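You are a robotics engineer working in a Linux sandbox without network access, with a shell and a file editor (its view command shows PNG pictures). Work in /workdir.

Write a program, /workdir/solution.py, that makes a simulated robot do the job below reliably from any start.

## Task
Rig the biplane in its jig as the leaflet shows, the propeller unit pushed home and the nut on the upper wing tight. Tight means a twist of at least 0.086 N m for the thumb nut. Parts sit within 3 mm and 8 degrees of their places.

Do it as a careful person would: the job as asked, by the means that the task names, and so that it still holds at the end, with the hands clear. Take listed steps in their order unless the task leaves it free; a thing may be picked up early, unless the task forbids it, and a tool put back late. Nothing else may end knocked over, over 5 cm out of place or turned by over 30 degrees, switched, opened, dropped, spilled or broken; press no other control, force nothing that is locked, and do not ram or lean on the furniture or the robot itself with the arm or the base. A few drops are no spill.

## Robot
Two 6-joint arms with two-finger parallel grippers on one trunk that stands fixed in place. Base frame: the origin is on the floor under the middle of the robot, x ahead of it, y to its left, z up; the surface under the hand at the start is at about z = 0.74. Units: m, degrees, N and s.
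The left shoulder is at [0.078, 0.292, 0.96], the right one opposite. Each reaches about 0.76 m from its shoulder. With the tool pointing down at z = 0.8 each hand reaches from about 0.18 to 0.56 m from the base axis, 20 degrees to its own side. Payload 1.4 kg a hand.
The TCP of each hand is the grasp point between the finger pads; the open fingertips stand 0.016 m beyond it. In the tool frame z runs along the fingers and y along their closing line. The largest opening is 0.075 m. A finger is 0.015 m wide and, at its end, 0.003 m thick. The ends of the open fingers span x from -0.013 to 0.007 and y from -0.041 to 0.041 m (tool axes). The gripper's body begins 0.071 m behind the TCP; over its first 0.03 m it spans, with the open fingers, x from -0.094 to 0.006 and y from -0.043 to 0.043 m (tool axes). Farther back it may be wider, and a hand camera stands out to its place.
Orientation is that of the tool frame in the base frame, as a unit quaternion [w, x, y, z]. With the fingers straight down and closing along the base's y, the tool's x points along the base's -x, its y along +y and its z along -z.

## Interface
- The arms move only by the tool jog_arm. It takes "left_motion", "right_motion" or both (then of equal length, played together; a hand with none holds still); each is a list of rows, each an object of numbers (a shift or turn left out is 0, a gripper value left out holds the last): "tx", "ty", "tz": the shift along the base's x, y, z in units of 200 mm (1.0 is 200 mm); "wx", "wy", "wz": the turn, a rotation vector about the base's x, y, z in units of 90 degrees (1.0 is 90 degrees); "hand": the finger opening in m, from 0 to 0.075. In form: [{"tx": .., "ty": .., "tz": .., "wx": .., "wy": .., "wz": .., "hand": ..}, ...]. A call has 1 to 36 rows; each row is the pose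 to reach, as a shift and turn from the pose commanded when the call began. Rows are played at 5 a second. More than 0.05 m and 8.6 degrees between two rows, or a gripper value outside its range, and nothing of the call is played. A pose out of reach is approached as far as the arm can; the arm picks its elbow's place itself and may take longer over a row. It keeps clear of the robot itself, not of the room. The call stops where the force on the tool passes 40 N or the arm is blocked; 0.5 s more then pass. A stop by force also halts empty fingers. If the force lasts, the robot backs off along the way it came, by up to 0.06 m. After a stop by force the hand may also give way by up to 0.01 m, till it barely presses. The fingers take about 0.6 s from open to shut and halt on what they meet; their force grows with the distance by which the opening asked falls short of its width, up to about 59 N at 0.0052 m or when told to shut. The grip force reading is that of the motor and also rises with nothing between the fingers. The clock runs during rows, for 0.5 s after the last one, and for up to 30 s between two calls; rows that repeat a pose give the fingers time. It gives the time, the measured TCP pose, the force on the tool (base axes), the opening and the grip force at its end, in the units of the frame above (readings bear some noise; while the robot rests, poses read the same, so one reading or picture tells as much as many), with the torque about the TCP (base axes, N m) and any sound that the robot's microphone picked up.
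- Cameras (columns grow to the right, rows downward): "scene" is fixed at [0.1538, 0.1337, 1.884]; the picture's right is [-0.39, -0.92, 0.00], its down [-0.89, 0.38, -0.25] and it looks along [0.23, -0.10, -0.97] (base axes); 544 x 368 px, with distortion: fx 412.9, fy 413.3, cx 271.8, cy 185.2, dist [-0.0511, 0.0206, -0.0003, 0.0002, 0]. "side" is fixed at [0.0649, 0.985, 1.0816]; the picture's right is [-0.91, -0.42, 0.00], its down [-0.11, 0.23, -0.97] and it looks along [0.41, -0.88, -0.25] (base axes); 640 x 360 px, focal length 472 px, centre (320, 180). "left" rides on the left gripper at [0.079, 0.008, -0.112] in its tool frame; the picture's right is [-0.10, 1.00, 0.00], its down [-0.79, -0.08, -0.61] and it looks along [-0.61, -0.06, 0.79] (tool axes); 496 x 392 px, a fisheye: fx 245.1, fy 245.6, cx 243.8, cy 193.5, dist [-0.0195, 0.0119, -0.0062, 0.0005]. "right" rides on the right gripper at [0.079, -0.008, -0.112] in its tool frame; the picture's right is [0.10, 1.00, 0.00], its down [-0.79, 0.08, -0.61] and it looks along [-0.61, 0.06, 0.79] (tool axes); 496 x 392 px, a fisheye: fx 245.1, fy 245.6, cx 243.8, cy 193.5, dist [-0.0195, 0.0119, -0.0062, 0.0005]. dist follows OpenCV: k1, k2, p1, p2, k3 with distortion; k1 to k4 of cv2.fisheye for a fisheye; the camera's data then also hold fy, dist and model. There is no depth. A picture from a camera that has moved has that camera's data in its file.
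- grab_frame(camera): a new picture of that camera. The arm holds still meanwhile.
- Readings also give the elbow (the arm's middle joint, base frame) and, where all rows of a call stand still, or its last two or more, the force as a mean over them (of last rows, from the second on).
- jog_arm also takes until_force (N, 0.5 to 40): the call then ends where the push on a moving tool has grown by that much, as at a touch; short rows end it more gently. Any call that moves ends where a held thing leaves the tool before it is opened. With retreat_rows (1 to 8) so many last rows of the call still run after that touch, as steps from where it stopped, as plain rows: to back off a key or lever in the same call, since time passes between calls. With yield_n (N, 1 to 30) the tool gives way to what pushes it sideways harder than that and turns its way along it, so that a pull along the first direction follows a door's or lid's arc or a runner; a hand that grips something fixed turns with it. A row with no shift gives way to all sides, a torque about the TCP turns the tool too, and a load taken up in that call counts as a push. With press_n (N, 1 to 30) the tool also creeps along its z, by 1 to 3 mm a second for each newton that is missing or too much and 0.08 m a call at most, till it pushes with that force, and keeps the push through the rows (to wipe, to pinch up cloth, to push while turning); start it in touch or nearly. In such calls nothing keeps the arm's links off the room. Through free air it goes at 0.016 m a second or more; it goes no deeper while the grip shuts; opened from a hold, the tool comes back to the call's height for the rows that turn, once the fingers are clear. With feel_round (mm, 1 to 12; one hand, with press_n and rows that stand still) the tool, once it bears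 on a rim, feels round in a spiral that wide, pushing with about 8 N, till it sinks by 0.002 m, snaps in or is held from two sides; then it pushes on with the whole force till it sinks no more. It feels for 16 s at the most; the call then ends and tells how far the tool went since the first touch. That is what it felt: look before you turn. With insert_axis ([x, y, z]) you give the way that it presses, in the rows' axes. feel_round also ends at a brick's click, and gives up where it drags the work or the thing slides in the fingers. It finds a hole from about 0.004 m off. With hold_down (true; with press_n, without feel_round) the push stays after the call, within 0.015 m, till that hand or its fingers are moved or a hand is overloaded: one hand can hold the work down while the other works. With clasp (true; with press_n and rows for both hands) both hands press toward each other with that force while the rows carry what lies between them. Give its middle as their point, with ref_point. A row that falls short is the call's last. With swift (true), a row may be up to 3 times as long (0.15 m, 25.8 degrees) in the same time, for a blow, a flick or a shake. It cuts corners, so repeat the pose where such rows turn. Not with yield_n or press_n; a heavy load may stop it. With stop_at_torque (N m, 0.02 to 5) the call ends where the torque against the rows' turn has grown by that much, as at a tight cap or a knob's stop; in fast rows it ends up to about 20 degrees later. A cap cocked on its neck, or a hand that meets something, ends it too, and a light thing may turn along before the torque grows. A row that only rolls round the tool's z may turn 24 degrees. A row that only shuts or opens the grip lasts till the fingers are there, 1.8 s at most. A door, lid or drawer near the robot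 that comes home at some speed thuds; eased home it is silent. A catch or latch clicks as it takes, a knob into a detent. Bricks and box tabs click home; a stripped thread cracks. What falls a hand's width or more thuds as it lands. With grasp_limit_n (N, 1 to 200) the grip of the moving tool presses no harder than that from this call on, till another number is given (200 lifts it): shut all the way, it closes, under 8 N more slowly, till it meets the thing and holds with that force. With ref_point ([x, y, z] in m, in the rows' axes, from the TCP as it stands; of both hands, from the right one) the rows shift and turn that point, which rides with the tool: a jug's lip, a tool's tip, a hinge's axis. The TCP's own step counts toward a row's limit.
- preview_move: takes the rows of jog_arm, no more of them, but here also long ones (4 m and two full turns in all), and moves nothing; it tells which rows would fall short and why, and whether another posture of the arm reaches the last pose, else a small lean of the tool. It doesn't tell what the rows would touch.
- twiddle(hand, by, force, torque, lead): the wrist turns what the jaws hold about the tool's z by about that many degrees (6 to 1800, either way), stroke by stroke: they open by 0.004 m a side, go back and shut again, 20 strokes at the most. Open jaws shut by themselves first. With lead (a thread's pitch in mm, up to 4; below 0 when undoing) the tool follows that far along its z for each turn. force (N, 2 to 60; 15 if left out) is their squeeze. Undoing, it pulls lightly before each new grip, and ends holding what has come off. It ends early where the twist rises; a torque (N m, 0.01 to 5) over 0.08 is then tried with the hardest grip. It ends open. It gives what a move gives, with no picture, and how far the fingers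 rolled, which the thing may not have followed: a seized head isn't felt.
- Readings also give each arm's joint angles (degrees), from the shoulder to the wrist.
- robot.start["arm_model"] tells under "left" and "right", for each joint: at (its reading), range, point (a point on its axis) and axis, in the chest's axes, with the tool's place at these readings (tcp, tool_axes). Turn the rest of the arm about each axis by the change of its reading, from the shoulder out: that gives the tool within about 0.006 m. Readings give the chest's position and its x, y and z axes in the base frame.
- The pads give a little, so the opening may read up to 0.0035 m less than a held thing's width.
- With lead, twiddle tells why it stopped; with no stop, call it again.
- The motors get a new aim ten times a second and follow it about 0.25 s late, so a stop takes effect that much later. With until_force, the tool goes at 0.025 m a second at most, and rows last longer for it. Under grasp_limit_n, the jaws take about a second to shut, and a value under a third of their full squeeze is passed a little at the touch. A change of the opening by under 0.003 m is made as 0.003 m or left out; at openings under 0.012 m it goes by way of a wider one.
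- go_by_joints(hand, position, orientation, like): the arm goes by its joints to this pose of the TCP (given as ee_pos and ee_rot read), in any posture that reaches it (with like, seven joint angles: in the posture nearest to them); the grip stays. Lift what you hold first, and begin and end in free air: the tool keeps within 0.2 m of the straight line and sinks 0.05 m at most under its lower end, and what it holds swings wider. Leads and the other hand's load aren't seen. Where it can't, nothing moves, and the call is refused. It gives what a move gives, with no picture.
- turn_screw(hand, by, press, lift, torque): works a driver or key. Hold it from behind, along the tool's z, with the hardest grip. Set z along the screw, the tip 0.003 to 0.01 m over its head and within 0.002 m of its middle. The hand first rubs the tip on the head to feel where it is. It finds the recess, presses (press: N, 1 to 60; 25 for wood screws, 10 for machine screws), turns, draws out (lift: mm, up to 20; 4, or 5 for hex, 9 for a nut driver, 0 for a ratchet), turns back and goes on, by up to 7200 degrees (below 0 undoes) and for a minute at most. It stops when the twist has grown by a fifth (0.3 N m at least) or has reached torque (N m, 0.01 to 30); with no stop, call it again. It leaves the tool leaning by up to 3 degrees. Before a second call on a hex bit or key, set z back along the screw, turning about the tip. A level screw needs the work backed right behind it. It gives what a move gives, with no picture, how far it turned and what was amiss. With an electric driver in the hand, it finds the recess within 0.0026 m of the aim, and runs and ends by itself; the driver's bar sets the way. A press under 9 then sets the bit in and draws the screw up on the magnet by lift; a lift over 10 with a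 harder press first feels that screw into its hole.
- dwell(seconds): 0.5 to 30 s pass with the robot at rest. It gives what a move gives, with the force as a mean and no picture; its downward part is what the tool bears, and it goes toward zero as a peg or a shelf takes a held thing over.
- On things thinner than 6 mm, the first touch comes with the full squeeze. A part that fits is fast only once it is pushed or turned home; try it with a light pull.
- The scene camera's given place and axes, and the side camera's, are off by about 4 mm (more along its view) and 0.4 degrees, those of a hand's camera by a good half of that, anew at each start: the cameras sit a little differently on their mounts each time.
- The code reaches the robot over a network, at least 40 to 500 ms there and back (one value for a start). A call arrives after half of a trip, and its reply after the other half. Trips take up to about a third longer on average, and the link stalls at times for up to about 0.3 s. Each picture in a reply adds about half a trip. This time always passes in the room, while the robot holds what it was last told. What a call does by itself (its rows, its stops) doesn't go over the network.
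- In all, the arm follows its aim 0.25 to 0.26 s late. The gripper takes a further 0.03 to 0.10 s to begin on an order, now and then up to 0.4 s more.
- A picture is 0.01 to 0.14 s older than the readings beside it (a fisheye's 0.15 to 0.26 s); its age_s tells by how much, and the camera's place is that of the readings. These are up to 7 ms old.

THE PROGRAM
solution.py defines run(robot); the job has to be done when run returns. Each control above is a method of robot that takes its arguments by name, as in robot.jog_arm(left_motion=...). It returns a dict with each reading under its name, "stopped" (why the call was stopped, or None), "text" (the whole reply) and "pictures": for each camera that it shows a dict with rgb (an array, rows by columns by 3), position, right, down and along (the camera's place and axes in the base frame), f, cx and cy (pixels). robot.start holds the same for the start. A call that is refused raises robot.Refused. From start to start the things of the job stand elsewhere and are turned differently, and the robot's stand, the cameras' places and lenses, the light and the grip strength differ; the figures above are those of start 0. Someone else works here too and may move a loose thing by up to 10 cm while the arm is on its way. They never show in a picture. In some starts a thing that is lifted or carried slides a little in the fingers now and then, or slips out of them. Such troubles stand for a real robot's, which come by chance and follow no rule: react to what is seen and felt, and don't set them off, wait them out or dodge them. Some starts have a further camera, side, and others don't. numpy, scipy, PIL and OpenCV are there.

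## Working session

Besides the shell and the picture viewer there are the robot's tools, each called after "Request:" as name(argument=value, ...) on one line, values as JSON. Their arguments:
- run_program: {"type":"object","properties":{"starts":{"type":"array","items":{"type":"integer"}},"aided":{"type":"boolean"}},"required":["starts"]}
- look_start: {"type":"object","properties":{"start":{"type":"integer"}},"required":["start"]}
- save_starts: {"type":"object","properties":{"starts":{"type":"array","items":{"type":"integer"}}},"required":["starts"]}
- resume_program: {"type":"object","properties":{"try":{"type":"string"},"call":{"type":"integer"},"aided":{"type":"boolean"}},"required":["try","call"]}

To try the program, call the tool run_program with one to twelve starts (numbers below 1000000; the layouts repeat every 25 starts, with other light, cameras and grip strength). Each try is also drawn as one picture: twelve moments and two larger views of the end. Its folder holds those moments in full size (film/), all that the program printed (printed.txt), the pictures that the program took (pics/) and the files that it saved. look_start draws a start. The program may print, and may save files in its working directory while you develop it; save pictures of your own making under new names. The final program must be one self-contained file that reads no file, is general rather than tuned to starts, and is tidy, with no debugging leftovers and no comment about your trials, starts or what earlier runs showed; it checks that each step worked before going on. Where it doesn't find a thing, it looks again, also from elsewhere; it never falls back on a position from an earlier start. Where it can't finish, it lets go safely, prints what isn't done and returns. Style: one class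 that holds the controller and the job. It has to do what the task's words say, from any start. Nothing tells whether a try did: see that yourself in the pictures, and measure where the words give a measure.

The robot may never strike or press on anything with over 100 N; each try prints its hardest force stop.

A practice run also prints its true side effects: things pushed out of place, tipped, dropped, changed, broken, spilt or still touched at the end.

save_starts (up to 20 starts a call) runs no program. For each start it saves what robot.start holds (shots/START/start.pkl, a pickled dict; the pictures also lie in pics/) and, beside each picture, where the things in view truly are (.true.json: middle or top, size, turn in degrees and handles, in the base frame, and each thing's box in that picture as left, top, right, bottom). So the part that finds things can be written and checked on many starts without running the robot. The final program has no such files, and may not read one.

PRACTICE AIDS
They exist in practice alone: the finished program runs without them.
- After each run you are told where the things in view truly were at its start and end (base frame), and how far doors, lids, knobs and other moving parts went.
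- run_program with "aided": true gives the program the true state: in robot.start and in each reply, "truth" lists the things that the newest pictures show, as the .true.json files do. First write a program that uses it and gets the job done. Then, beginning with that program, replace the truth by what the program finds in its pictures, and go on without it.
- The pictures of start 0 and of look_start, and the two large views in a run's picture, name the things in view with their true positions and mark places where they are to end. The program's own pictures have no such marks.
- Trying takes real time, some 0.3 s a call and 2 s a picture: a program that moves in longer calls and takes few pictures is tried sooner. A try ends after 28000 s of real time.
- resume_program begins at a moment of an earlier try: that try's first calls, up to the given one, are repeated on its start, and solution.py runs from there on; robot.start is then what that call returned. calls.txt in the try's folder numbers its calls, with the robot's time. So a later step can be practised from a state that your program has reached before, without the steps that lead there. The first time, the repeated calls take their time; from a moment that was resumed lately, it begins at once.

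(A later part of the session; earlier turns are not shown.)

```bash
cd /workdir && cat src/g_hold.py
```

```text
    # ---- fine moves

    def slide(self, hand, goal, pace=0.3):
        """Takes the tool to a pose in a straight line."""
        start = self.where(hand + " tool")
        way = difference(goal, start)
        shares = np.linspace(0, 1, int(norm(way[:3]) / 0.01) + 2)[1:]
        path = self.reach(hand, shifted(np.tile(start, (len(shares), 1, 1)), shares[:, None] * way))
        return self.glide(hand, np.clip(path, JOINT_LOW, JOINT_HIGH), pace)

    def nudge(self, hand, step):
        """Moves joints a little, each by a short pulse beyond its friction, and learns how strong that has to be."""
        arm, ways = self.arms[hand], np.sign(step)
        before, side = arm.q, ((ways > 0).astype(int), np.arange(6))
        self.send(hand, [before + ways * arm.pulses[side] + step / PULSE_GAIN, before + step + arm.bias])
        moved = (arm.q - before) * ways
        change = 0.4 * (np.abs(step) - moved) / PULSE_GAIN + 0.15 * DEG * (moved < 0.04 * DEG)
        arm.pulses[side] = np.clip(arm.pulses[side] + np.abs(ways) * change, 0.5 * PULSE, 1.7 * PULSE)
        self.learn_creep(hand, (arm.q - before) * (step == 0))

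    def correct(self, hand, goal, weights, tolerance, joints=range(6)):
        """Nudges the joints that promise most, unless the tool is at a pose already.  The weights rate a motion about the origin."""
        arm, frames = self.arms[hand], self.frames(hand)
        miss = weights @ lever(-frames[6, :3, 3]) @ difference(goal, frames[6])
        if norm(miss) < tolerance:
            return True
        slopes, choices = weights @ screws(frames), []
        sizes = (slopes**2).sum(0)
        for used in np.array(list(itertools.product(*((0, 1) if j in joints else (0,) for j in range(6))))[1:]):
            part = slopes * used
            step = np.linalg.solve(part.T @ part + np.diag(0.03 * sizes + 1e-7), part.T @ miss)
            choices.append((norm(miss - slopes @ step)**2 + sizes @ (used * SCATTER**2 + 0.03 * step**2), step))
        step = min(choices, key=lambda choice: choice[0])[1]
        if np.abs(step).max() > 0.9 * DEG or step[1]:
            self.glide(hand, [arm.q + step], 0.3)
        else:
            self.nudge(hand, step)
        return False

    def settle(self, hand, goal, tolerance):
        """Takes the tool to a pose in a straight line and corrects what is left."""
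        self.slide(hand, goal)
        weights = np.diag([1, 1, 1, 0.03, 0.03, 0.03]) @ lever(goal[:3, 3])
        return any(self.correct(hand, goal, weights, tolerance) for _ in range(5))

    # ---- choosing grips

    def grips(self, name, u):
        """Ways to hold a part, made from numbers between -1 and 1: the tool's poses in the part's frame, and what speaks against them."""
        sites = PARTS[name].sites
        centre, spread, yaw, count, width, slant, cost, roll = (np.array(column, float)[pick(u[:, 0], len(sites))] for column in zip(*sites))
        centre, depth, tilt = (centre + u[:, 1:4] * spread) * MM, 4.5 + 8.5 * u[:, 4], u[:, 5] * slant
        aligned = turned(Z, (yaw + 360 * pick(u[:, 6], count) / count) * DEG) @ turned(X, roll * DEG) @ turned(Y, np.pi * (1 + u[:, 7]))
        turn, axis = turned(Y, tilt * DEG) @ aligned, aligned[:, :3, 1]
        tool = pose(centre) @ turn @ pose(np.c_[2 - 0.15 * depth + 3 * u[:, 8], 0 * depth, -depth] * MM)
        tip = depth + np.abs((turn[:, :3, 2] * axis).sum(1)) * width / 2
        cost = cost + 0.5 * (u[:, 1:4]**2 * (spread > 0)).sum(1) + (tilt / 9)**2 + (np.maximum(tip - 7, 0) / 4)**2 + 0.5 * u[:, 8]**2
        return Bag(tool=tool, centre=centre, axis=axis, width=width * MM, cost=np.where(tip < 13.5, cost, np.inf))

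    def graspable(self, name, grips):
        """Which grips touch their part with the pads alone, with the jaws shut on it or open, and don't reach far over a sheet."""
        drawn = apply(grips.tool @ pose(-0.027 * Z), self.pieces[0].shape.skin * (X + Z))
        good = (grips.width > 5 * MM) | ~touches(self.shapes[name], drawn, 0).any(1)
        for piece in self.pieces:
            margin = 0.3 * piece.shape.spacing
            for extra in (margin + 0.8 * MM, 0.009)[:1 + abs(piece.jaw)] if piece.link == 6 else ():
                places = grips.tool[good] @ pose(np.multiply.outer(piece.jaw * (grips.width[good] / 2 + extra), Y))
                good[good] = ~touches(self.shapes[name], apply(places, piece.shape.skin), margin).any(1)
        return good

    def may_do(self, tools, widths, hands, terrain):
        """A quick test of poses of the tool: which are in reach of their hands and keep the gripper's corners off the terrain."""
        good = tools[:, 2, 2] < 0.3
        for piece in (piece for piece in self.pieces if piece.link == 6):
            corners = piece.shape.corners + np.multiply.outer(piece.jaw * (widths[good, None] / 2 + 0.008), Y)
            points = corners @ tools[good, :3, :3].swapaxes(1, 2) + tools[good, None, :3, 3]
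            good[good] = (points[..., 2] > height_at(terrain, points) - 0.5 * MM).all(1)
        for h, hand in enumerate(HANDS):
            k = good & (hands == h)
            good[k] = joint_room(self.reach(hand, tools[k])) > 0
        return good

    def rate(self, hand, tools, widths, end):
        """What speaks against having the tool at these poses at one end of a carry; 100 or more where it can't be done."""
        q, backed, risen = (self.reach(hand, t) for t in (tools, tools @ pose(-0.03 * Z), pose(end.rise) @ tools))
        room = np.minimum(leeway(q), leeway(risen))
        cost = end.care * (np.clip(9 - room / DEG, 0, 9) / 3)**2 + 1.5 * (1 + tools[:, 2, 2]) + 3
        free = np.minimum(room, joint_room(backed)) > 0
        free[free] = self.fits(hand, q[free], end.terrain, -6 * MM, widths[free], False)
        cost += 10 * ~free
        for extra in (0, 0.016):
            widths = np.minimum(widths + extra, OPEN)
            free[free] = self.fits(hand, q[free], end.terrain, 1 * MM, widths[free], False, 0.5 * MM)
        for before in (backed, risen)[:1 + (end.rise[2] < 0.01)]:
            free[free] = self.fits(hand, before[free], end.terrain, 3 * MM, widths[free], False)
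        cost += 100 * ~free
        for margin, floor in ((3 * MM, 1.7 * MM), (6 * MM, 3 * MM)):
            free[free] = self.fits(hand, q[free], end.terrain, margin, widths[free], False, floor)
            cost -= 1.5 * free
        return cost

    def carries(self, name, **ends):
        """Searches hands and grips that suit the start of a carry, its end or both, at any of their poses.  Gives all found, the best first."""
        shape, (axis, count, flips) = self.shapes[name], PARTS[name].symmetry
        pairs, idle = max([len(side.places) for side in ends.values()] + [1]), np.array([load in (None, name) for load in self.held()])
        u, found = self.rng.uniform(-1, 1, (25000, 19)), None
        for spread in (0.3, 0.2, 0.15, 0.1, 0.06, 0):
            c = self.grips(name, u)
            c.u, c.hand, c.pair, c.twin = u, pick(u[:, 9], 2), pick(u[:, 10], pairs), turned(axis, 2 * np.pi * pick(u[:, 11], count) / count)
            if flips:
                flipped = turned(X, np.pi * pick(u[:, 12], 2) * (abs(self.where(name)[2, 2]) < 0.9))
                c.twin = pose(shape.middle) @ c.twin @ flipped @ pose(-shape.middle)
            c.start, c.end = np.tile(self.where(name), (len(u), 1, 1)), self.seat_of(name) @ c.twin
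            c = subset(c, np.isfinite(c.cost) & idle[c.hand])
            for key, side in ends.items():
                places = side.places[c.pair % len(side.places)] @ (c.twin if key == "end" else np.eye(4))
                tilt = c.u[:, 16:19] if key == "end" else c.u[:, 13:16]
                askew = shifted(places @ pose(c.centre), np.c_[0 * tilt, tilt**3 * side.slack * DEG]) @ pose(-c.centre)
                if key == "end":
                    askew[:, 2, 3] += apply(places, shape.corners)[..., 2].min(1) - apply(askew, shape.corners)[..., 2].min(1)
                vars(c)[key], c.cost = askew, c.cost + 3 * (tilt**6).sum(1) * (side.slack > 0)
                c = subset(c, self.may_do(askew @ c.tool, c.width, c.hand, side.terrain))
            c = subset(c, slice(3000 if found is None and len(ends) < 2 else 1000))
            c = subset(c, self.graspable(name, c))
            for (h, hand), (key, side) in itertools.product(enumerate(HANDS), ends.items()):
                k = c.hand == h
                c.cost[k] += self.rate(hand, vars(c)[key][k] @ c.tool[k], c.width[k], side)
            found = c if found is None else joined(c, found)
            found = subset(found, np.argsort(found.cost))
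            if (found.cost < 2).sum() > 15 * np.sqrt(pairs):
                break
            u = self.rng.uniform(-1, 1, (6000 if (found.cost < 100).any() else 50000, 19))
            if len(found.cost):
                elite = found.u[np.argsort(found.cost + self.rng.uniform(0, 20 * spread, len(found.cost)))[:80]]
                mutants = np.clip(self.rng.choice(elite, 5000) + spread * self.rng.normal(size=(5000, 19)) * self.rng.random((5000, 1)) * 1.5, -1, 1)
                u[:5000] = np.where(self.rng.random(mutants.shape) < 0.05 + 0.5 * (np.arange(19) == 10), u[:5000], mutants)
        return subset(found, found.cost < 100)

    def varied(self, grips, count):
        """Some of the better grips of each hand, unlike each other."""
        cells = np.c_[grips.hand, grips.tool[:, :3, 2] / 0.2, grips.tool[:, :3, 0], grips.tool[:, :3, 3] / 0.008]
        grips = subset(grips, np.unique(np.rint(cells), axis=0, return_index=True)[1])
        order = np.argsort(grips.cost + self.rng.uniform(0, 3, len(grips.cost)))
        return subset(grips, np.concatenate([order[grips.hand[order] == h][:count] for h in (0, 1)]))

    def passes(self, givers, takers):
        """What speaks against passing a part from each of some grips to each of some others, mostly how near the grippers come."""
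        def skins(grips):
            return np.concatenate([apply(grips.tool @ pose(np.multiply.outer(piece.jaw * (grips.width / 2 + extra), Y)), piece.shape.skin[::2])
                                   for piece in self.pieces if piece.link == 6 for extra in (0, 0.008)[:1 + abs(piece.jaw)]], 1)

        facing = -givers.tool[:, :3, 2] @ takers.tool[:, :3, 2].T
        gaps, others = 0.02 * ((givers.hand[:, None] != takers.hand) & (-0.3 < facing) & (facing < 0.72)), skins(takers)
        for row, points in zip(gaps, skins(givers)):
            tree = cKDTree(points)
            for some in (slice(None, None, 12), slice(None)):
                k = row > 0.008
                row[k] = np.minimum(tree.query(others[k, some], distance_upper_bound=0.02)[0], 0.02).min(1)
        return np.where(gaps > 0.008, PASS + ((0.02 - gaps) / 0.006)**2 + 5 * np.maximum(facing - 0.4, 0), np.inf)

    def meeting(self, carry):
        """A posture in which one hand can offer its part to the other for some grip, if there is one."""
        n, terrain, taker = 12000, self.terrain(), HANDS[carry.hand]
        giver, turns = OTHER[taker], Rotation.from_quat(self.rng.normal(size=(n, 4))).as_rotvec()
        places = self.where("jig") @ pose(self.rng.uniform((-0.11, -0.24, 0.1), (0.06, 0.24, 0.26), (n, 3)), turns)
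        q = [self.reach(hand, tools @ pose(-back * Z))
             for hand, tools in ((giver, self.tool_for(giver, places)), (taker, places @ carry.tool)) for back in (0, 0.03)]
        room = np.min([leeway(postures) for postures in q], 0)
        costs = (np.maximum(20 - room / DEG, 0) / 4)**2 + 10 * places[:, 2, 3] + 20 * height_at(terrain, places[:, :3, 3], 0.03)
        k = np.flatnonzero(room > 6 * DEG)
        k = k[np.argsort(costs[k])][:80]
        k = k[self.fits(giver, q[0][k], terrain, 0.02) & self.fits(giver, q[1][k], terrain, 0.02) & self.fits(taker, q[3][k], terrain, 0.02)]
        return next((q[0][i] for i in k[:8] if self.apart(taker, q[3][[i]], 0.012, q[0][i], min(carry.width + 0.016, OPEN))[0]), None)

    def relay(self, name, start, end):
        """Plans to pass a part from hand to hand, once or twice, till the grip suits its seat.  Gives the next step, if any."""
        lasts, middles = self.varied(self.carries(name, end=end), 50), self.varied(self.carries(name), 200)
        middles.cost += (self.passes(middles, lasts) + lasts.cost).min(1, initial=np.inf)
        onward, giver = joined(lasts, middles), self.holder(name)
        if not giver:
            firsts = self.varied(self.carries(name, start=start), 60)
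            totals = firsts.cost + (self.passes(firsts, onward) + onward.cost).min(1, initial=np.inf)
            return [Bag(**vars(subset(firsts, i)), total=totals[i], goal="hand") for i in np.argsort(totals)[:1] if totals[i] < 100]
        held = Bag(hand=np.array([HANDS.index(giver)]), width=np.array([self.arms[giver].width]), tool=self.tool_for(giver, pose())[None])
        totals = self.passes(held, onward)[0] + onward.cost
        for i in np.argsort(totals)[:min((totals < 100).sum(), 60)]:
            carry = Bag(**vars(subset(onward, i)), total=totals[i], goal="seat" if i < len(lasts.cost) else "hand")
            carry.meeting = self.meeting(carry)
            if carry.meeting is not None:
                return [carry]
        return []

    def stopovers(self, name, terrain):
        """Places where a part can wait for another grip: upright or, if it isn't upright now, also on its sides."""
        part = PARTS[name]
        sides = [up for up in part.ups if np.dot(up, part.ups[0]) < 0.5 and self.where(name)[2, :3] @ part.ups[0] < 0.5]
        return np.concatenate([self.spots(name, terrain, up)[:60 // (1 + len(sides))] for up in part.ups[:1] + sides])

    def spots(self, name, terrain, up):
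        """Free places on the bench or the rack where a part can lie with some side up."""
        n, shape, standing = 4000, self.shapes[name], upright(up)
        points = apply(standing, shape.skin)
        feet = points[points[:, 2] < points[:, 2].min() + 1.5 * MM]
        spots = self.rng.uniform((-0.14, -0.45, 0), (0.2, 0.3, 0), (n, 3)) - points[:, 2].min() * Z
        places = self.where("jig") @ pose(spots, self.rng.uniform(-np.pi, np.pi, (n, 1)) * Z)
        soles, level = apply(places, feet), self.where("bench")[2, 3]
        around = np.stack([height_at(terrain, soles + 0.007 * step) for step in (X, -X, Y, -Y)], -1) - level
        on_bench = apply(inverse(self.where("bench")), soles)[..., 0].min(1) > self.shapes["bench"].corners[:, 0].min() + 0.014
        good = on_bench & (np.ptp(around, axis=2).max(1) < 1.5 * MM) & (around.min((1, 2)) > -2 * MM) & (around.max((1, 2)) < 6.5 * MM)
        places, lift = places[good], around[good].max((1, 2))
        places[:, 2, 3] += lift
        body = apply(places, points)
        clear = (np.maximum(body[..., 2] - 2 * MM, (level + lift + 1.5 * MM)[:, None]) > height_at(terrain, body, 0.014)).all(1)
        places = (places[clear] @ standing)[:60]
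        if PARTS[name].holder == "rack":
            spots = self.rng.uniform((0, -8, 14.8), (170, 8, 14.8), (200, 3)) * MM
< truncated lines 218-380 >
...* DEG
            log("  swing lead %.2f" % (lead / DEG), (arm.q - start) / DEG, "sunk %.2f" % (levers @ (arm.q - start) / MM))

    def push(self, hand, point, force, shake=0):
        """Pushes at a point with a force, while the turret and the wrist tremble if asked to, and keeps pushing."""
        arm, levers = self.arms[hand], self.levers(hand, point, unit(force))
        goal = arm.q + arm.bias + norm(force) * levers / STIFFNESS + np.eye(6)[1] * arm.band * -unit(force)[2]
        beats = np.sign(np.sin(np.outer(np.arange(24) + 0.5, [np.pi, 0, 0, np.pi / 2, np.pi, np.pi / 3])))
        trembles = shake * beats * PULSE * np.minimum(np.linspace(0.8, 2.5, 24), 1.3)[:, None]
        self.send(hand, list(np.linspace(arm.command, goal, 5)[1:]) + list(goal + trembles)[:24 * (shake > 0)] + [goal])

    def stops(self, name):
        """Poses of shut fingers, in the frame of what bears a seat, that keep the plane from tipping under a push there:
        just over a side that would rise or just under an edge that would sink."""
        n, seat = 40000, SEATS[name]
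        pivot, patches = seat.seesaw[0], self.rng.choice(seat.seesaw[1:].reshape(-1, 2, 3), n)
        spots, outward = self.rng.uniform(patches.min(1), patches.max(1)), unit((seat.at - pivot) * (X + Y))
        ratios = (seat.at - pivot) @ outward / ((pivot - spots) @ outward)
        under, (headings, rolls), share = ratios < 0, self.rng.uniform(-np.pi, np.pi, (2, n)), self.rng.random(n)
        leans = np.where(under, 60 + 22 * share, 78 * np.sqrt(share)) * DEG
        rolls = np.where(under, 0.15 * rolls + 0.85 * np.sign(rolls) * np.pi / 2, rolls)
        tools = turned(Z, headings) @ turned(Y, np.pi - leans) @ turned(Z, rolls)
        tips = apply(tools, FINGERTIP)
        tools[:, :3, 3] = spots - np.where(under[:, None], tips.mean(1), tips[np.arange(n), tips[..., 2].argmin(1)]) + 1.3 * MM * Z
        backs = apply(tools[under], FINGER_BACKS)
        covered = touches(self.shapes[seat.on], backs * (X + Y) + 1 * MM * Z, 0)
        tools[under, 2, 3] -= np.where(covered, backs[..., 2], -1).max(1) + 1.6 * MM
        away = np.where(under[:, None], -unit(tools[:, :3, 2] * (X + Y)), Z)
        return Bag(tool=tools, spot=spots, ratio=np.abs(ratios), away=away, room=np.where(under, 0.019, 0.003))

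    def guard(self, hand, name):
        """Keeps the plane from tipping when a part is pushed in, with the hand's camera on the seat.  Gives the shift that ends this."""
        stops, on, other, terrain = self.stops(name), SEATS[name].on, OTHER[hand], self.terrain()

        def tools(k, lifts):
            return self.where(on) @ pose(lifts[k, None] * stops.away[k]) @ stops.tool[k]

        q, near, far = (self.reach(hand, tools(slice(None), lifts)) for lifts in (0 * stops.room, stops.room, stops.room + 0.012))
        k = np.flatnonzero(np.minimum(joint_room(q), joint_room(far)) > 5 * DEG)
        k = k[self.fits(hand, near[k], terrain, 5 * MM, 0, floor=2 * MM)]
        candidates = k[self.fits(hand, q[k], self.terrain(*PLANE), 5 * MM, 0)]
        for gap in (0.018, 0.012, 0.007):
            k = candidates
            for postures, other_q in ((q, None), (far, None), (q, self.reach(other, self.aim(other, 0)))):
                k = k[self.apart(hand, postures[k], gap, other_q, 0)]
            if len(k) > 8:
                break
        twists = screws(self.frames(hand, q[k]))
        levers = twists[:, 2] + np.cross(twists[:, 3:].swapaxes(1, 2), apply(self.where(on), stops.spot[k])[:, None])[..., 2]
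        gives = stops.ratio[k] * (1.3 * MM + 2.5 * stops.ratio[k] * (levers**2 / STIFFNESS).sum(1))
        firm = np.argsort(gives * self.rng.uniform(1, 2.5, len(k)))[:40]
        costs = self.doubts_from(hand, q[k[firm]], self.mouth(name), [name], on) + 0.15 * gives[firm]
        log("guard", len(k), gap, np.sort(costs)[:3] / MM, gives[firm][np.argsort(costs)][:3] / MM)
        best = next((i for i in k[firm][np.argsort(costs)][:4] if self.travel(hand, far[i], 0)), None)
        if best is None:
            return None
        for lifts, tolerance in ((stops.room + 0.005, 2.5 * MM), (0 * stops.room, 1.2 * MM)):
            self.look(hand)
            self.settle(hand, tools(best, lifts), tolerance)
        log("guarding at", stops.spot[best] / MM, "way", stops.tool[best, :3, 2], mmdeg(difference(self.where(hand + " tool"), tools(best, lifts))))
        return self.where(on)[:3, :3] @ stops.away[best] * (stops.room[best] + 0.012)

    def press(self, name, spot, force):
        """Pushes a part home at a spot of it, with the tips or the back of shut fingers.  Gives whether they could get there."""
        n, terrain, way = 9000, self.terrain(), SEATS[name].way
        faces, leans = self.rng.integers(len(FINGER_FACES), size=n), np.c_[self.rng.uniform(-1, 1, (n, 2)), np.zeros(n)]
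        touches, limits = np.array([upright(normal) @ pose(np.multiply(place, -MM)) for place, normal, _ in FINGER_FACES]), np.array([face[2] for face in FINGER_FACES])
        tools = (pose(spot) @ inverse(upright(way)) @ pose(turn=leans * limits[faces, None] * DEG)
                 @ turned(Z, self.rng.uniform(-np.pi, np.pi, n)) @ touches[faces])
        for hand in (hand for hand in self.nearer(self.middle(name)) if not self.arms[hand].load):
            q, near, far = (self.reach(hand, self.where(name) @ pose(-back * way) @ tools) for back in (0, 0.007, 0.018))
            k = np.flatnonzero(np.minimum(joint_room(q), joint_room(far)) > 6 * DEG)
            k = k[self.fits(hand, near[k], terrain, 2 * MM, 0) & self.fits(hand, far[k], terrain, 7 * MM, 0)]
            k = k[np.argsort(norm(leans[k]) + 1.5 * (faces[k] > 0))][:4]
            best = next((i for i in k if self.clear(hand) and self.travel(hand, far[i], 0)), None)
            if best is None:
                continue
            log("press", hand, faces[best], leans[best], q[best] / DEG)
            for back in (0.012, 0.003):
                self.look(hand)
                self.settle(hand, self.where(name) @ pose(-back * way) @ tools[best], 0.4 * MM + 0.15 * back)
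            self.slide(hand, self.seat_of(name) @ pose(1 * MM * way) @ tools[best])
            point, heading = apply(self.where(name), spot), self.seat_of(name)[:3, :3] @ unit(way - 0.1 * Z)
            self.push(hand, point, min(force, 0.03 / (self.levers(hand, point, heading)**2 / STIFFNESS).sum()) * heading)
            self.relax(hand)
            self.slide(hand, self.seat_of(name) @ pose(-0.018 * way) @ tools[best])
            self.put(name, self.seat_of(name), six(1.5, 2))
            return True
        return False

    def lift(self, hand, shift=0.025 * Z):
        self.slide(hand, pose(shift) @ self.where(hand + " tool"))

    def way_out(self, name):
        """The shifts that get a part clear: out of its seat if it is in there, else upward.
        A fuselage that has ridden up goes back over its seat first, or its wheels would lift the wing."""
        seat, axes = SEATS[name], self.seat_of(name)[:3, :3]
        aside = self.gaps(name).mean(0) + self.height(name) * seat.way
        if norm(aside) > (16 if name == "fuselage" else 6) * MM or abs(self.height(name)) > seat.depth + 1 * MM:
            return [0.025 * Z]
        return [1.5 * MM * Z - axes @ aside] * int(name == "fuselage" and norm(aside) > 2 * MM) + [-axes @ seat.way * (seat.depth - self.height(name) + 0.012)]

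    # ---- fitting

    def aim(self, hand, lift):
        """The pose of the tool that has the part which it holds so far before its seat, as that was while at rest."""
        arm = self.arms[hand]
        return self.tool_for(hand, self.where("jig") @ arm.grip.seat @ pose(-lift * SEATS[arm.load].way) @ arm.grip.end)

    def note_seat(self, hand):
        self.arms[hand].grip.seat = inverse(self.where("jig")) @ self.seat_of(self.arms[hand].load)

    def mouth(self, name):
        seat = SEATS[name]
        return apply(self.seat_of(name), seat.keys.mean(0) - seat.depth * seat.way)

    def gaps(self, name):
        """How far each of a part's key points is from its place, in the seat's axes."""
        return apply(inverse(self.seat_of(name)) @ self.where(name), SEATS[name].keys) - SEATS[name].keys

    def height(self, name):
        return -self.gaps(name).mean(0) @ SEATS[name].way

    def is_within(self, name, height, aside=2 * MM):
        """Whether a part is in line with its seat and at most so far short of it."""
        gaps, way = self.gaps(name), SEATS[name].way
        return norm(np.cross(gaps, way)).max() < aside and -2 * MM < self.height(name) < height

    def is_home(self, name, slack=1 * MM):
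        """Whether a part is as far in its seat as it goes when let go, give or take a slack."""
        seat, tilt = SEATS[name], norm(self.seat_of(name)[:3, 2] - self.where(name)[:3, 2])
        if name == "nut":
            return norm(self.gaps(name)[0, :2]) < 1 * MM + slack and self.height(name) < seat.rest + slack and tilt < 12 * DEG
        if name == "propeller":
            return self.is_within(name, seat.gate, 2 * MM + slack) and tilt < 12 * DEG
        return self.is_within(name, seat.rest + slack) and (-self.gaps(name) @ seat.way).max() < seat.rest + 1.4 * slack and tilt < 6.5 * DEG

    def is_level(self, slack=1 * MM):
        """Whether the plane rests in its jig."""
        return all(self.is_home(name, slack) for name in itertools.takewhile(self.fitted.__contains__, PLANE))

    def look_twice(self, hand):
        return [self.look(hand), self.look(OTHER[hand])]

    def entry(self, hand):
        """How the tool moves about the origin when the part in it goes one unit toward its seat by the fewest joints."""
        name, twists = self.arms[hand].load, screws(self.frames(hand))
        way, moves = self.seat_of(name)[:3, :3] @ SEATS[name].way, lever(self.mouth(name)) @ twists
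        if SEATS[name].way[2]:
            return twists[:, 1] / (way @ moves[:3, 1])
        return twists[:, [0, 3]] @ np.linalg.solve(moves[:2, [0, 3]], way[:2])

    def line_up(self, hand, tolerance):
        """Nudges a part, under both cameras, to where its entry leads into its seat's mouth."""
        name = self.arms[hand].load
        seat = SEATS[name]
        for attempt in range(24):
            shots = self.look_twice(hand)
            if not self.is_level() or self.belie(shots, name) or self.belie(shots, seat.on) or self.doubt(name, seat.on) > 3 * MM:
                self.show(name, "ABORT level %d belied %d %d" % (self.is_level(), self.belie(shots, name), self.belie(shots, seat.on)))
                return False
            self.note_seat(hand)
            way, keys = self.seat_of(name)[:3, :3] @ seat.way, apply(self.where(name), seat.keys)
            moves, entry, tool = np.array([lever(key)[:3] for key in keys]), self.entry(hand), self.where(hand + " tool")
            aside = np.vstack((np.eye(3) - np.outer(way, way)) @ moves) / np.sqrt(len(keys))
            weights = np.vstack([aside, 0.012 * np.eye(6)[3:]]) @ (np.eye(6) - np.outer(entry, way @ moves.mean(0)))
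            goal, hover = self.aim(hand, seat.depth), self.height(name) - seat.depth
            self.show(name, "miss %.2f" % (norm(weights @ lever(-tool[:3, 3]) @ difference(goal, tool)) / MM))
            askew = norm(difference(goal, tool)[3:]) > (2.2 + attempt / 6) * DEG
            if seat.way[2] and 7.5 * MM < hover < 17 * MM and not askew:
                before = self.arms[hand].q
                self.swing(hand, self.mouth(name), hover - 6.5 * MM, 0)
                self.relax(hand)
                self.learn_creep(hand, (self.arms[hand].q - before) * np.eye(6)[2])
            elif askew or not 1 * MM < hover < 7.5 * MM:
                self.slide(hand, shifted(goal, lever(goal[:3, 3]) @ entry * -MM * (10 if seat.way[2] and hover > 5 * MM else 4.5)))
            elif self.correct(hand, goal, weights, tolerance * (1 + attempt / 12), (0, 2, 3, 4, 5)):
                return True
        return False

    def watch(self, hand, name):
        """Brings a hand's camera to where it sees a part meet its seat."""
        return any(self.view(hand, self.mouth(name), [name], reference=SEATS[name].on, distances=(far, far + 0.1)) for far in (0.12, 0.22, 0.32))

    def edge_on(self, hand, height):
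        """Nudges the part in a hand along its entry till it is only so far short of its seat."""
        name = self.arms[hand].load
        weights = np.diag([1, 1, 0, 0, 0, 0]) @ lever(self.mouth(name))
        for _ in range(int((self.height(name) - height) / (1.5 * MM)) + 2):
            if self.height(name) > height:
                self.correct(hand, self.aim(hand, max(self.height(name) - 2 * MM, height - 0.5 * MM)), weights, 0, (0, 3))
                self.show(name, "edging")

    def work_in(self, hand, force):
        """Shakes the part in a hand while pushing it toward its seat."""
        name = self.arms[hand].load
        self.push(hand, apply(self.where(name), SEATS[name].keys.mean(0)), force * self.seat_of(name)[:3, :3] @ SEATS[name].way, 1)
        self.relax(hand)
        self.look_twice(hand)
        self.show(name, "shaken")

    def move_in(self, hand, goal):
        self.slide(hand, goal)
        self.look_twice(hand)
        self.show(self.arms[hand].load, "lowered")

    def ease(self, hand, slack):
        """Lets the plane come back if the part in a hand has tipped it by more than a slack.  Gives whether it is level."""
        if not self.is_level(slack):
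            self.move_in(hand, self.aim(hand, max(self.height(self.arms[hand].load), 0)))
        return self.is_level(slack)

    def insert(self, hand):
        """Takes the part in a hand into its seat.  Gives whether it is in far enough to be let go."""
        name = self.arms[hand].load
        seat = SEATS[name]
        inside = seat.depth - 2 * MM
        for attempt in range(6):
            if attempt:
                self.slide(hand, self.aim(hand, seat.depth + 0.007))
            if not self.line_up(hand, seat.play):
                continue
            if seat.way[2]:
                self.swing(hand, self.mouth(name), self.height(name) - inside + 0.5 * MM, 1)
            else:
                self.edge_on(hand, inside - 1.5 * MM)
            self.relax(hand)
            self.look_twice(hand)
            self.show(name, "swung")
            if seat.way[2] and not self.is_within(name, inside):
                self.work_in(hand, 1.5)
            if self.is_within(name, inside):
                break
        else:
            return False
        self.checkpoint("entered " + name)
        for force in (0, 2, 0, 3, 0, 3, 0) if seat.way[2] else (0, 0):
            if self.is_within(name, seat.rest) or not self.ease(hand, 3.5 * MM):
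                break
            if force:
                self.work_in(hand, force)
            elif self.is_level():
                self.move_in(hand, self.aim(hand, -0.7 * MM))
        self.ease(hand, 1 * MM)
        return self.is_within(name, seat.gate, 3 * MM)
```

```bash
cd /workdir && sed -n 215,385p src/g_hold.py
```

```text
        places = (places[clear] @ standing)[:60]
        if PARTS[name].holder == "rack":
            spots = self.rng.uniform((0, -8, 14.8), (170, 8, 14.8), (200, 3)) * MM
            racked = self.where("rack") @ pose(spots, self.rng.normal(size=(200, 1)) * 5 * DEG * Z)
            body = apply(racked, shape.skin)
            places = np.concatenate([racked[(height_at(terrain, body, 0.01) < body[..., 2] + 1.5 * MM).all(1)][:30], places[:10]])
        return places

    def seat_of(self, name):
        on = SEATS[name].on
        return (self.where(on) if on in self.fitted + ["jig"] or name in self.fitted else self.seat_of(on)) @ pose(SEATS[name].at)

    def in_the_way(self, name, of):
        """Whether a part lies where another is to go."""
        points, there = apply(self.where(name), self.shapes[name].skin), apply(self.seat_of(of), self.shapes[of].skin)
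        gaps, nearest = cKDTree(there[:, :2]).query(points[:, :2])
        return ((gaps < 0.03) & (points[:, 2] > there[nearest, 2] - 0.022)).any()

    def plan(self, name, early=False):
        """Chooses a carry that takes a part to its seat or else to a spot or a hand from where that can be done.

        Early, it reckons with the parts that are to be fitted before this one."""
        part, seat, goal = PARTS[name], SEATS[name], self.seat_of(name)
        first = [other for other in list(PARTS)[:list(PARTS).index(name)] if other not in self.fitted and early]
        seated = [(self.shapes[other], self.seat_of(other)) for other in first]
        now, later = self.terrain(name), self.terrain(name, *first, extra=seated)

        def end(places, terrain, slack=part.slack, rise=0.025 * Z, care=0.4):
            return Bag(places=places.reshape(-1, 4, 4), terrain=terrain, slack=slack, rise=rise, care=care)

        last, choices = end(goal, later, seat.slack, -goal[:3, :3] @ seat.way * (seat.depth + 0.012), 1), []
        if not self.holder(name) and not any(self.in_the_way(name, other) for other in first):
            direct = self.carries(name, start=end(self.where(name), later), end=last)
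            choices += [Bag(**vars(subset(direct, 0)), total=direct.cost[0], goal="seat")] if len(direct.cost) else []
        if choices and choices[0].total < 6:
            return choices[0]
        if part.holder:
            for good_enough in (9, 11, 100):
                choices += self.relay(name, end(self.where(name), now), last)
                if any(choice.total < good_enough for choice in choices):
                    break
        elif not self.holder(name) and len(spots := self.stopovers(name, self.terrain(name, extra=seated))):
            onward = 40 + 3 * norm(rotvec(spots @ inverse(goal)))
            ups = self.carries(name, start=end(spots, later), end=last)
            np.minimum.at(onward, ups.pair, ups.cost)
            for good in (np.flatnonzero(onward < onward.min() + 4), np.arange(len(spots))):
                downs = self.carries(name, start=end(self.where(name), now), end=end(spots[good], now))
                if len(downs.cost):
                    totals = 0.6 * downs.cost + onward[good[downs.pair]] + 2
                    choices.append(Bag(**vars(subset(downs, totals.argmin())), total=totals.min(), goal="spot"))
                    break
        return min(choices, key=lambda choice: choice.total, default=None)

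    # ---- holding

    def take(self, name, carry):
        """Grips a part and lifts it, or takes it from the other hand.  Gives whether it is in the hand."""
        hand, giver, way_out = HANDS[carry.hand], self.holder(name), self.way_out(name)
        arm, grip, opening = self.arms[hand], inverse(self.where(name)) @ carry.start @ carry.tool, min(carry.width + 0.016, OPEN)
        if not self.clear(giver or hand) or giver and not self.travel(giver, carry.meeting):
            return False
        if giver:
            self.look(giver)
        if not self.travel(hand, self.reach(hand, self.where(name) @ grip @ pose(-0.03 * Z)), opening):
            return False
        for back, tolerance in ((0.016, 2 * MM), (0, 1.2 * MM)):
            seen, goal = self.sees(self.look(hand), name) or giver, self.where(name) @ grip @ pose(-back * Z)
            if not seen or not self.settle(hand, goal, tolerance) and norm(difference(goal, self.where(hand + " tool"))[:3]) > 3 * tolerance:
                self.withdraw(hand)
                return False
        self.look(hand)
        if giver:
            self.arms[giver].load = None
        self.send(hand, [arm.command] * 7, 0, grasp_limit_n=SQUEEZE)
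        if not max(carry.width - 0.006, 0.0003) < arm.width < carry.width + 0.004:
            if giver:
                self.arms[giver].load = name
            self.withdraw(hand, opening)
            self.loosen(name, six(3, 5))
            return False
        tool = self.where(hand + " tool")
        held = inverse(tool) @ self.where(name)
        centre, askew = apply(held, carry.centre), np.cross(held[:3, :3] @ carry.axis, carry.tool[:3, :3].T @ carry.axis)
        end = inverse(self.where("jig") if carry.goal == "spot" else self.seat_of(name)) @ carry.end @ inverse(carry.twin)
        arm.load, arm.grip = name, Bag(width=arm.width, open=opening, end=end, tries=TRIES * (carry.goal == "seat"))
        self.put(name, tool @ pose(centre * (X + Z), askew) @ pose(-centre) @ held @ inverse(carry.twin), six(1, 2), hand + " tool")
        if giver:
            self.withdraw(giver, self.arms[giver].grip.open)
            self.look(giver)
        else:
            for shift in way_out:
                self.lift(hand, shift)
        self.look(hand)
        return True

    def withdraw(self, hand, opening=None, aside=0 * X):
        """Opens the jaws, if asked to, and draws the hand back along its fingers, with a shift aside."""
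        if opening:
            self.send(hand, [self.arms[hand].q + self.arms[hand].bias] * 3, opening)
        self.slide(hand, pose(aside) @ self.where(hand + " tool") @ pose(-0.03 * Z))

    def tool_for(self, hand, place):
        """The pose of the tool that has the part which it holds at a pose."""
        return place @ inverse(self.where(self.arms[hand].load)) @ self.where(hand + " tool")

    def let_go(self, hand, sigmas):
        """Opens the jaws and draws back from the part, which may settle by so much, and away from any blades."""
        arm = self.arms[hand]
        name, arm.load = arm.load, None
        self.put(name, self.where(name), sigmas)
        self.withdraw(hand, arm.grip.open, self.where(name)[:3, 0] * 0.012 * (name == "propeller"))

    def put_down(self, hand):
        """Stands the part in a hand on the spot that was planned for it.  Gives whether it could get there."""
        name, place = self.arms[hand].load, self.where("jig") @ self.arms[hand].grip.end
        if not self.allows(hand, place) or not self.travel(hand, self.reach(hand, pose(0.025 * Z) @ self.tool_for(hand, place))):
            return False
        self.look(hand)
        self.settle(hand, self.tool_for(hand, pose(0.5 * MM * Z) @ place), 1.5 * MM)
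        self.let_go(hand, six(2, 2 + PARTS[name].slack / 3))
        self.look(hand)
        self.unsure.add(name)
        return True

    def allows(self, hand, places, margin=0):
        """Whether a hand, as it now holds its part, can bring it to one pose or to each of many and let go there."""
        arm, tools = self.arms[hand], self.tool_for(hand, places).reshape(-1, 4, 4)
        good = joint_room(self.reach(hand, pose(0.02 * Z) @ tools)) > 0
        good[good] = self.fits(hand, self.reach(hand, tools[good]), self.terrain(), margin - 1 * MM, arm.width + 0.008, False, margin - 1 * MM)
        return good

    def set_aside(self, hand):
        """Lays the part in a hand on a free spot, as nearly level as its grip allows."""
        n, name = 3000, self.arms[hand].load
        shape, terrain = self.shapes[name], self.terrain()
        self.clear(hand)
        for up in sorted(PARTS[name].ups, key=lambda up: -self.where(name)[2, :3] @ up):
            spots = self.spots(name, terrain, up)
            if not len(spots):
                continue
            spots, tilts = self.rng.choice(spots, n), unit(self.rng.normal(size=(n, 3)) * (X + Y)) * np.linspace(0, 1.15, n)[:, None]**2
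            places = shifted(spots @ pose(shape.middle), np.c_[0 * tilts, tilts]) @ pose(-shape.middle)
            places[:, 2, 3] += apply(spots, shape.corners)[..., 2].min(1) - apply(places, shape.corners)[..., 2].min(1)
            for place in places[self.allows(hand, places, 2.5 * MM)][:4]:
                self.arms[hand].grip.end = inverse(self.where("jig")) @ place
                if self.put_down(hand):
                    return
        raise RuntimeError(f"there is no room to put the {name} down")

    # ---- pushing

    def levers(self, hand, point, way):
        """How far a point that rides with a hand goes some way with each joint."""
        return way @ (lever(point) @ screws(self.frames(hand)))[:3]

    def relax(self, hand):
        self.send(hand, [self.arms[hand].q + self.arms[hand].bias])

    def swing(self, hand, point, drop, force):
        """Lowers a point by the shoulder alone till it has sunk so far or is met with a force."""
        arm = self.arms[hand]
        start, levers, lead = arm.q, self.levers(hand, point, -Z), arm.band[1]
        while levers @ (arm.q - start) < drop and start[1] + lead - arm.q[1] < arm.band[1] + 0.8 * DEG + force * levers[1] / STIFFNESS[1]:
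            if not self.send(hand, [start + arm.bias + np.eye(6)[1] * (lead + step * DEG) for step in (0.1, 0.2, 0.3, 0.3)]):
                break
            lead += 0.3 * DEG
            log("  swing lead %.2f" % (lead / DEG), (arm.q - start) / DEG, "sunk %.2f" % (levers @ (arm.q - start) / MM))

    def push(self, hand, point, force, shake=0):
        """Pushes at a point with a force, while the turret and the wrist tremble if asked to, and keeps pushing."""
        arm, levers = self.arms[hand], self.levers(hand, point, unit(force))
```

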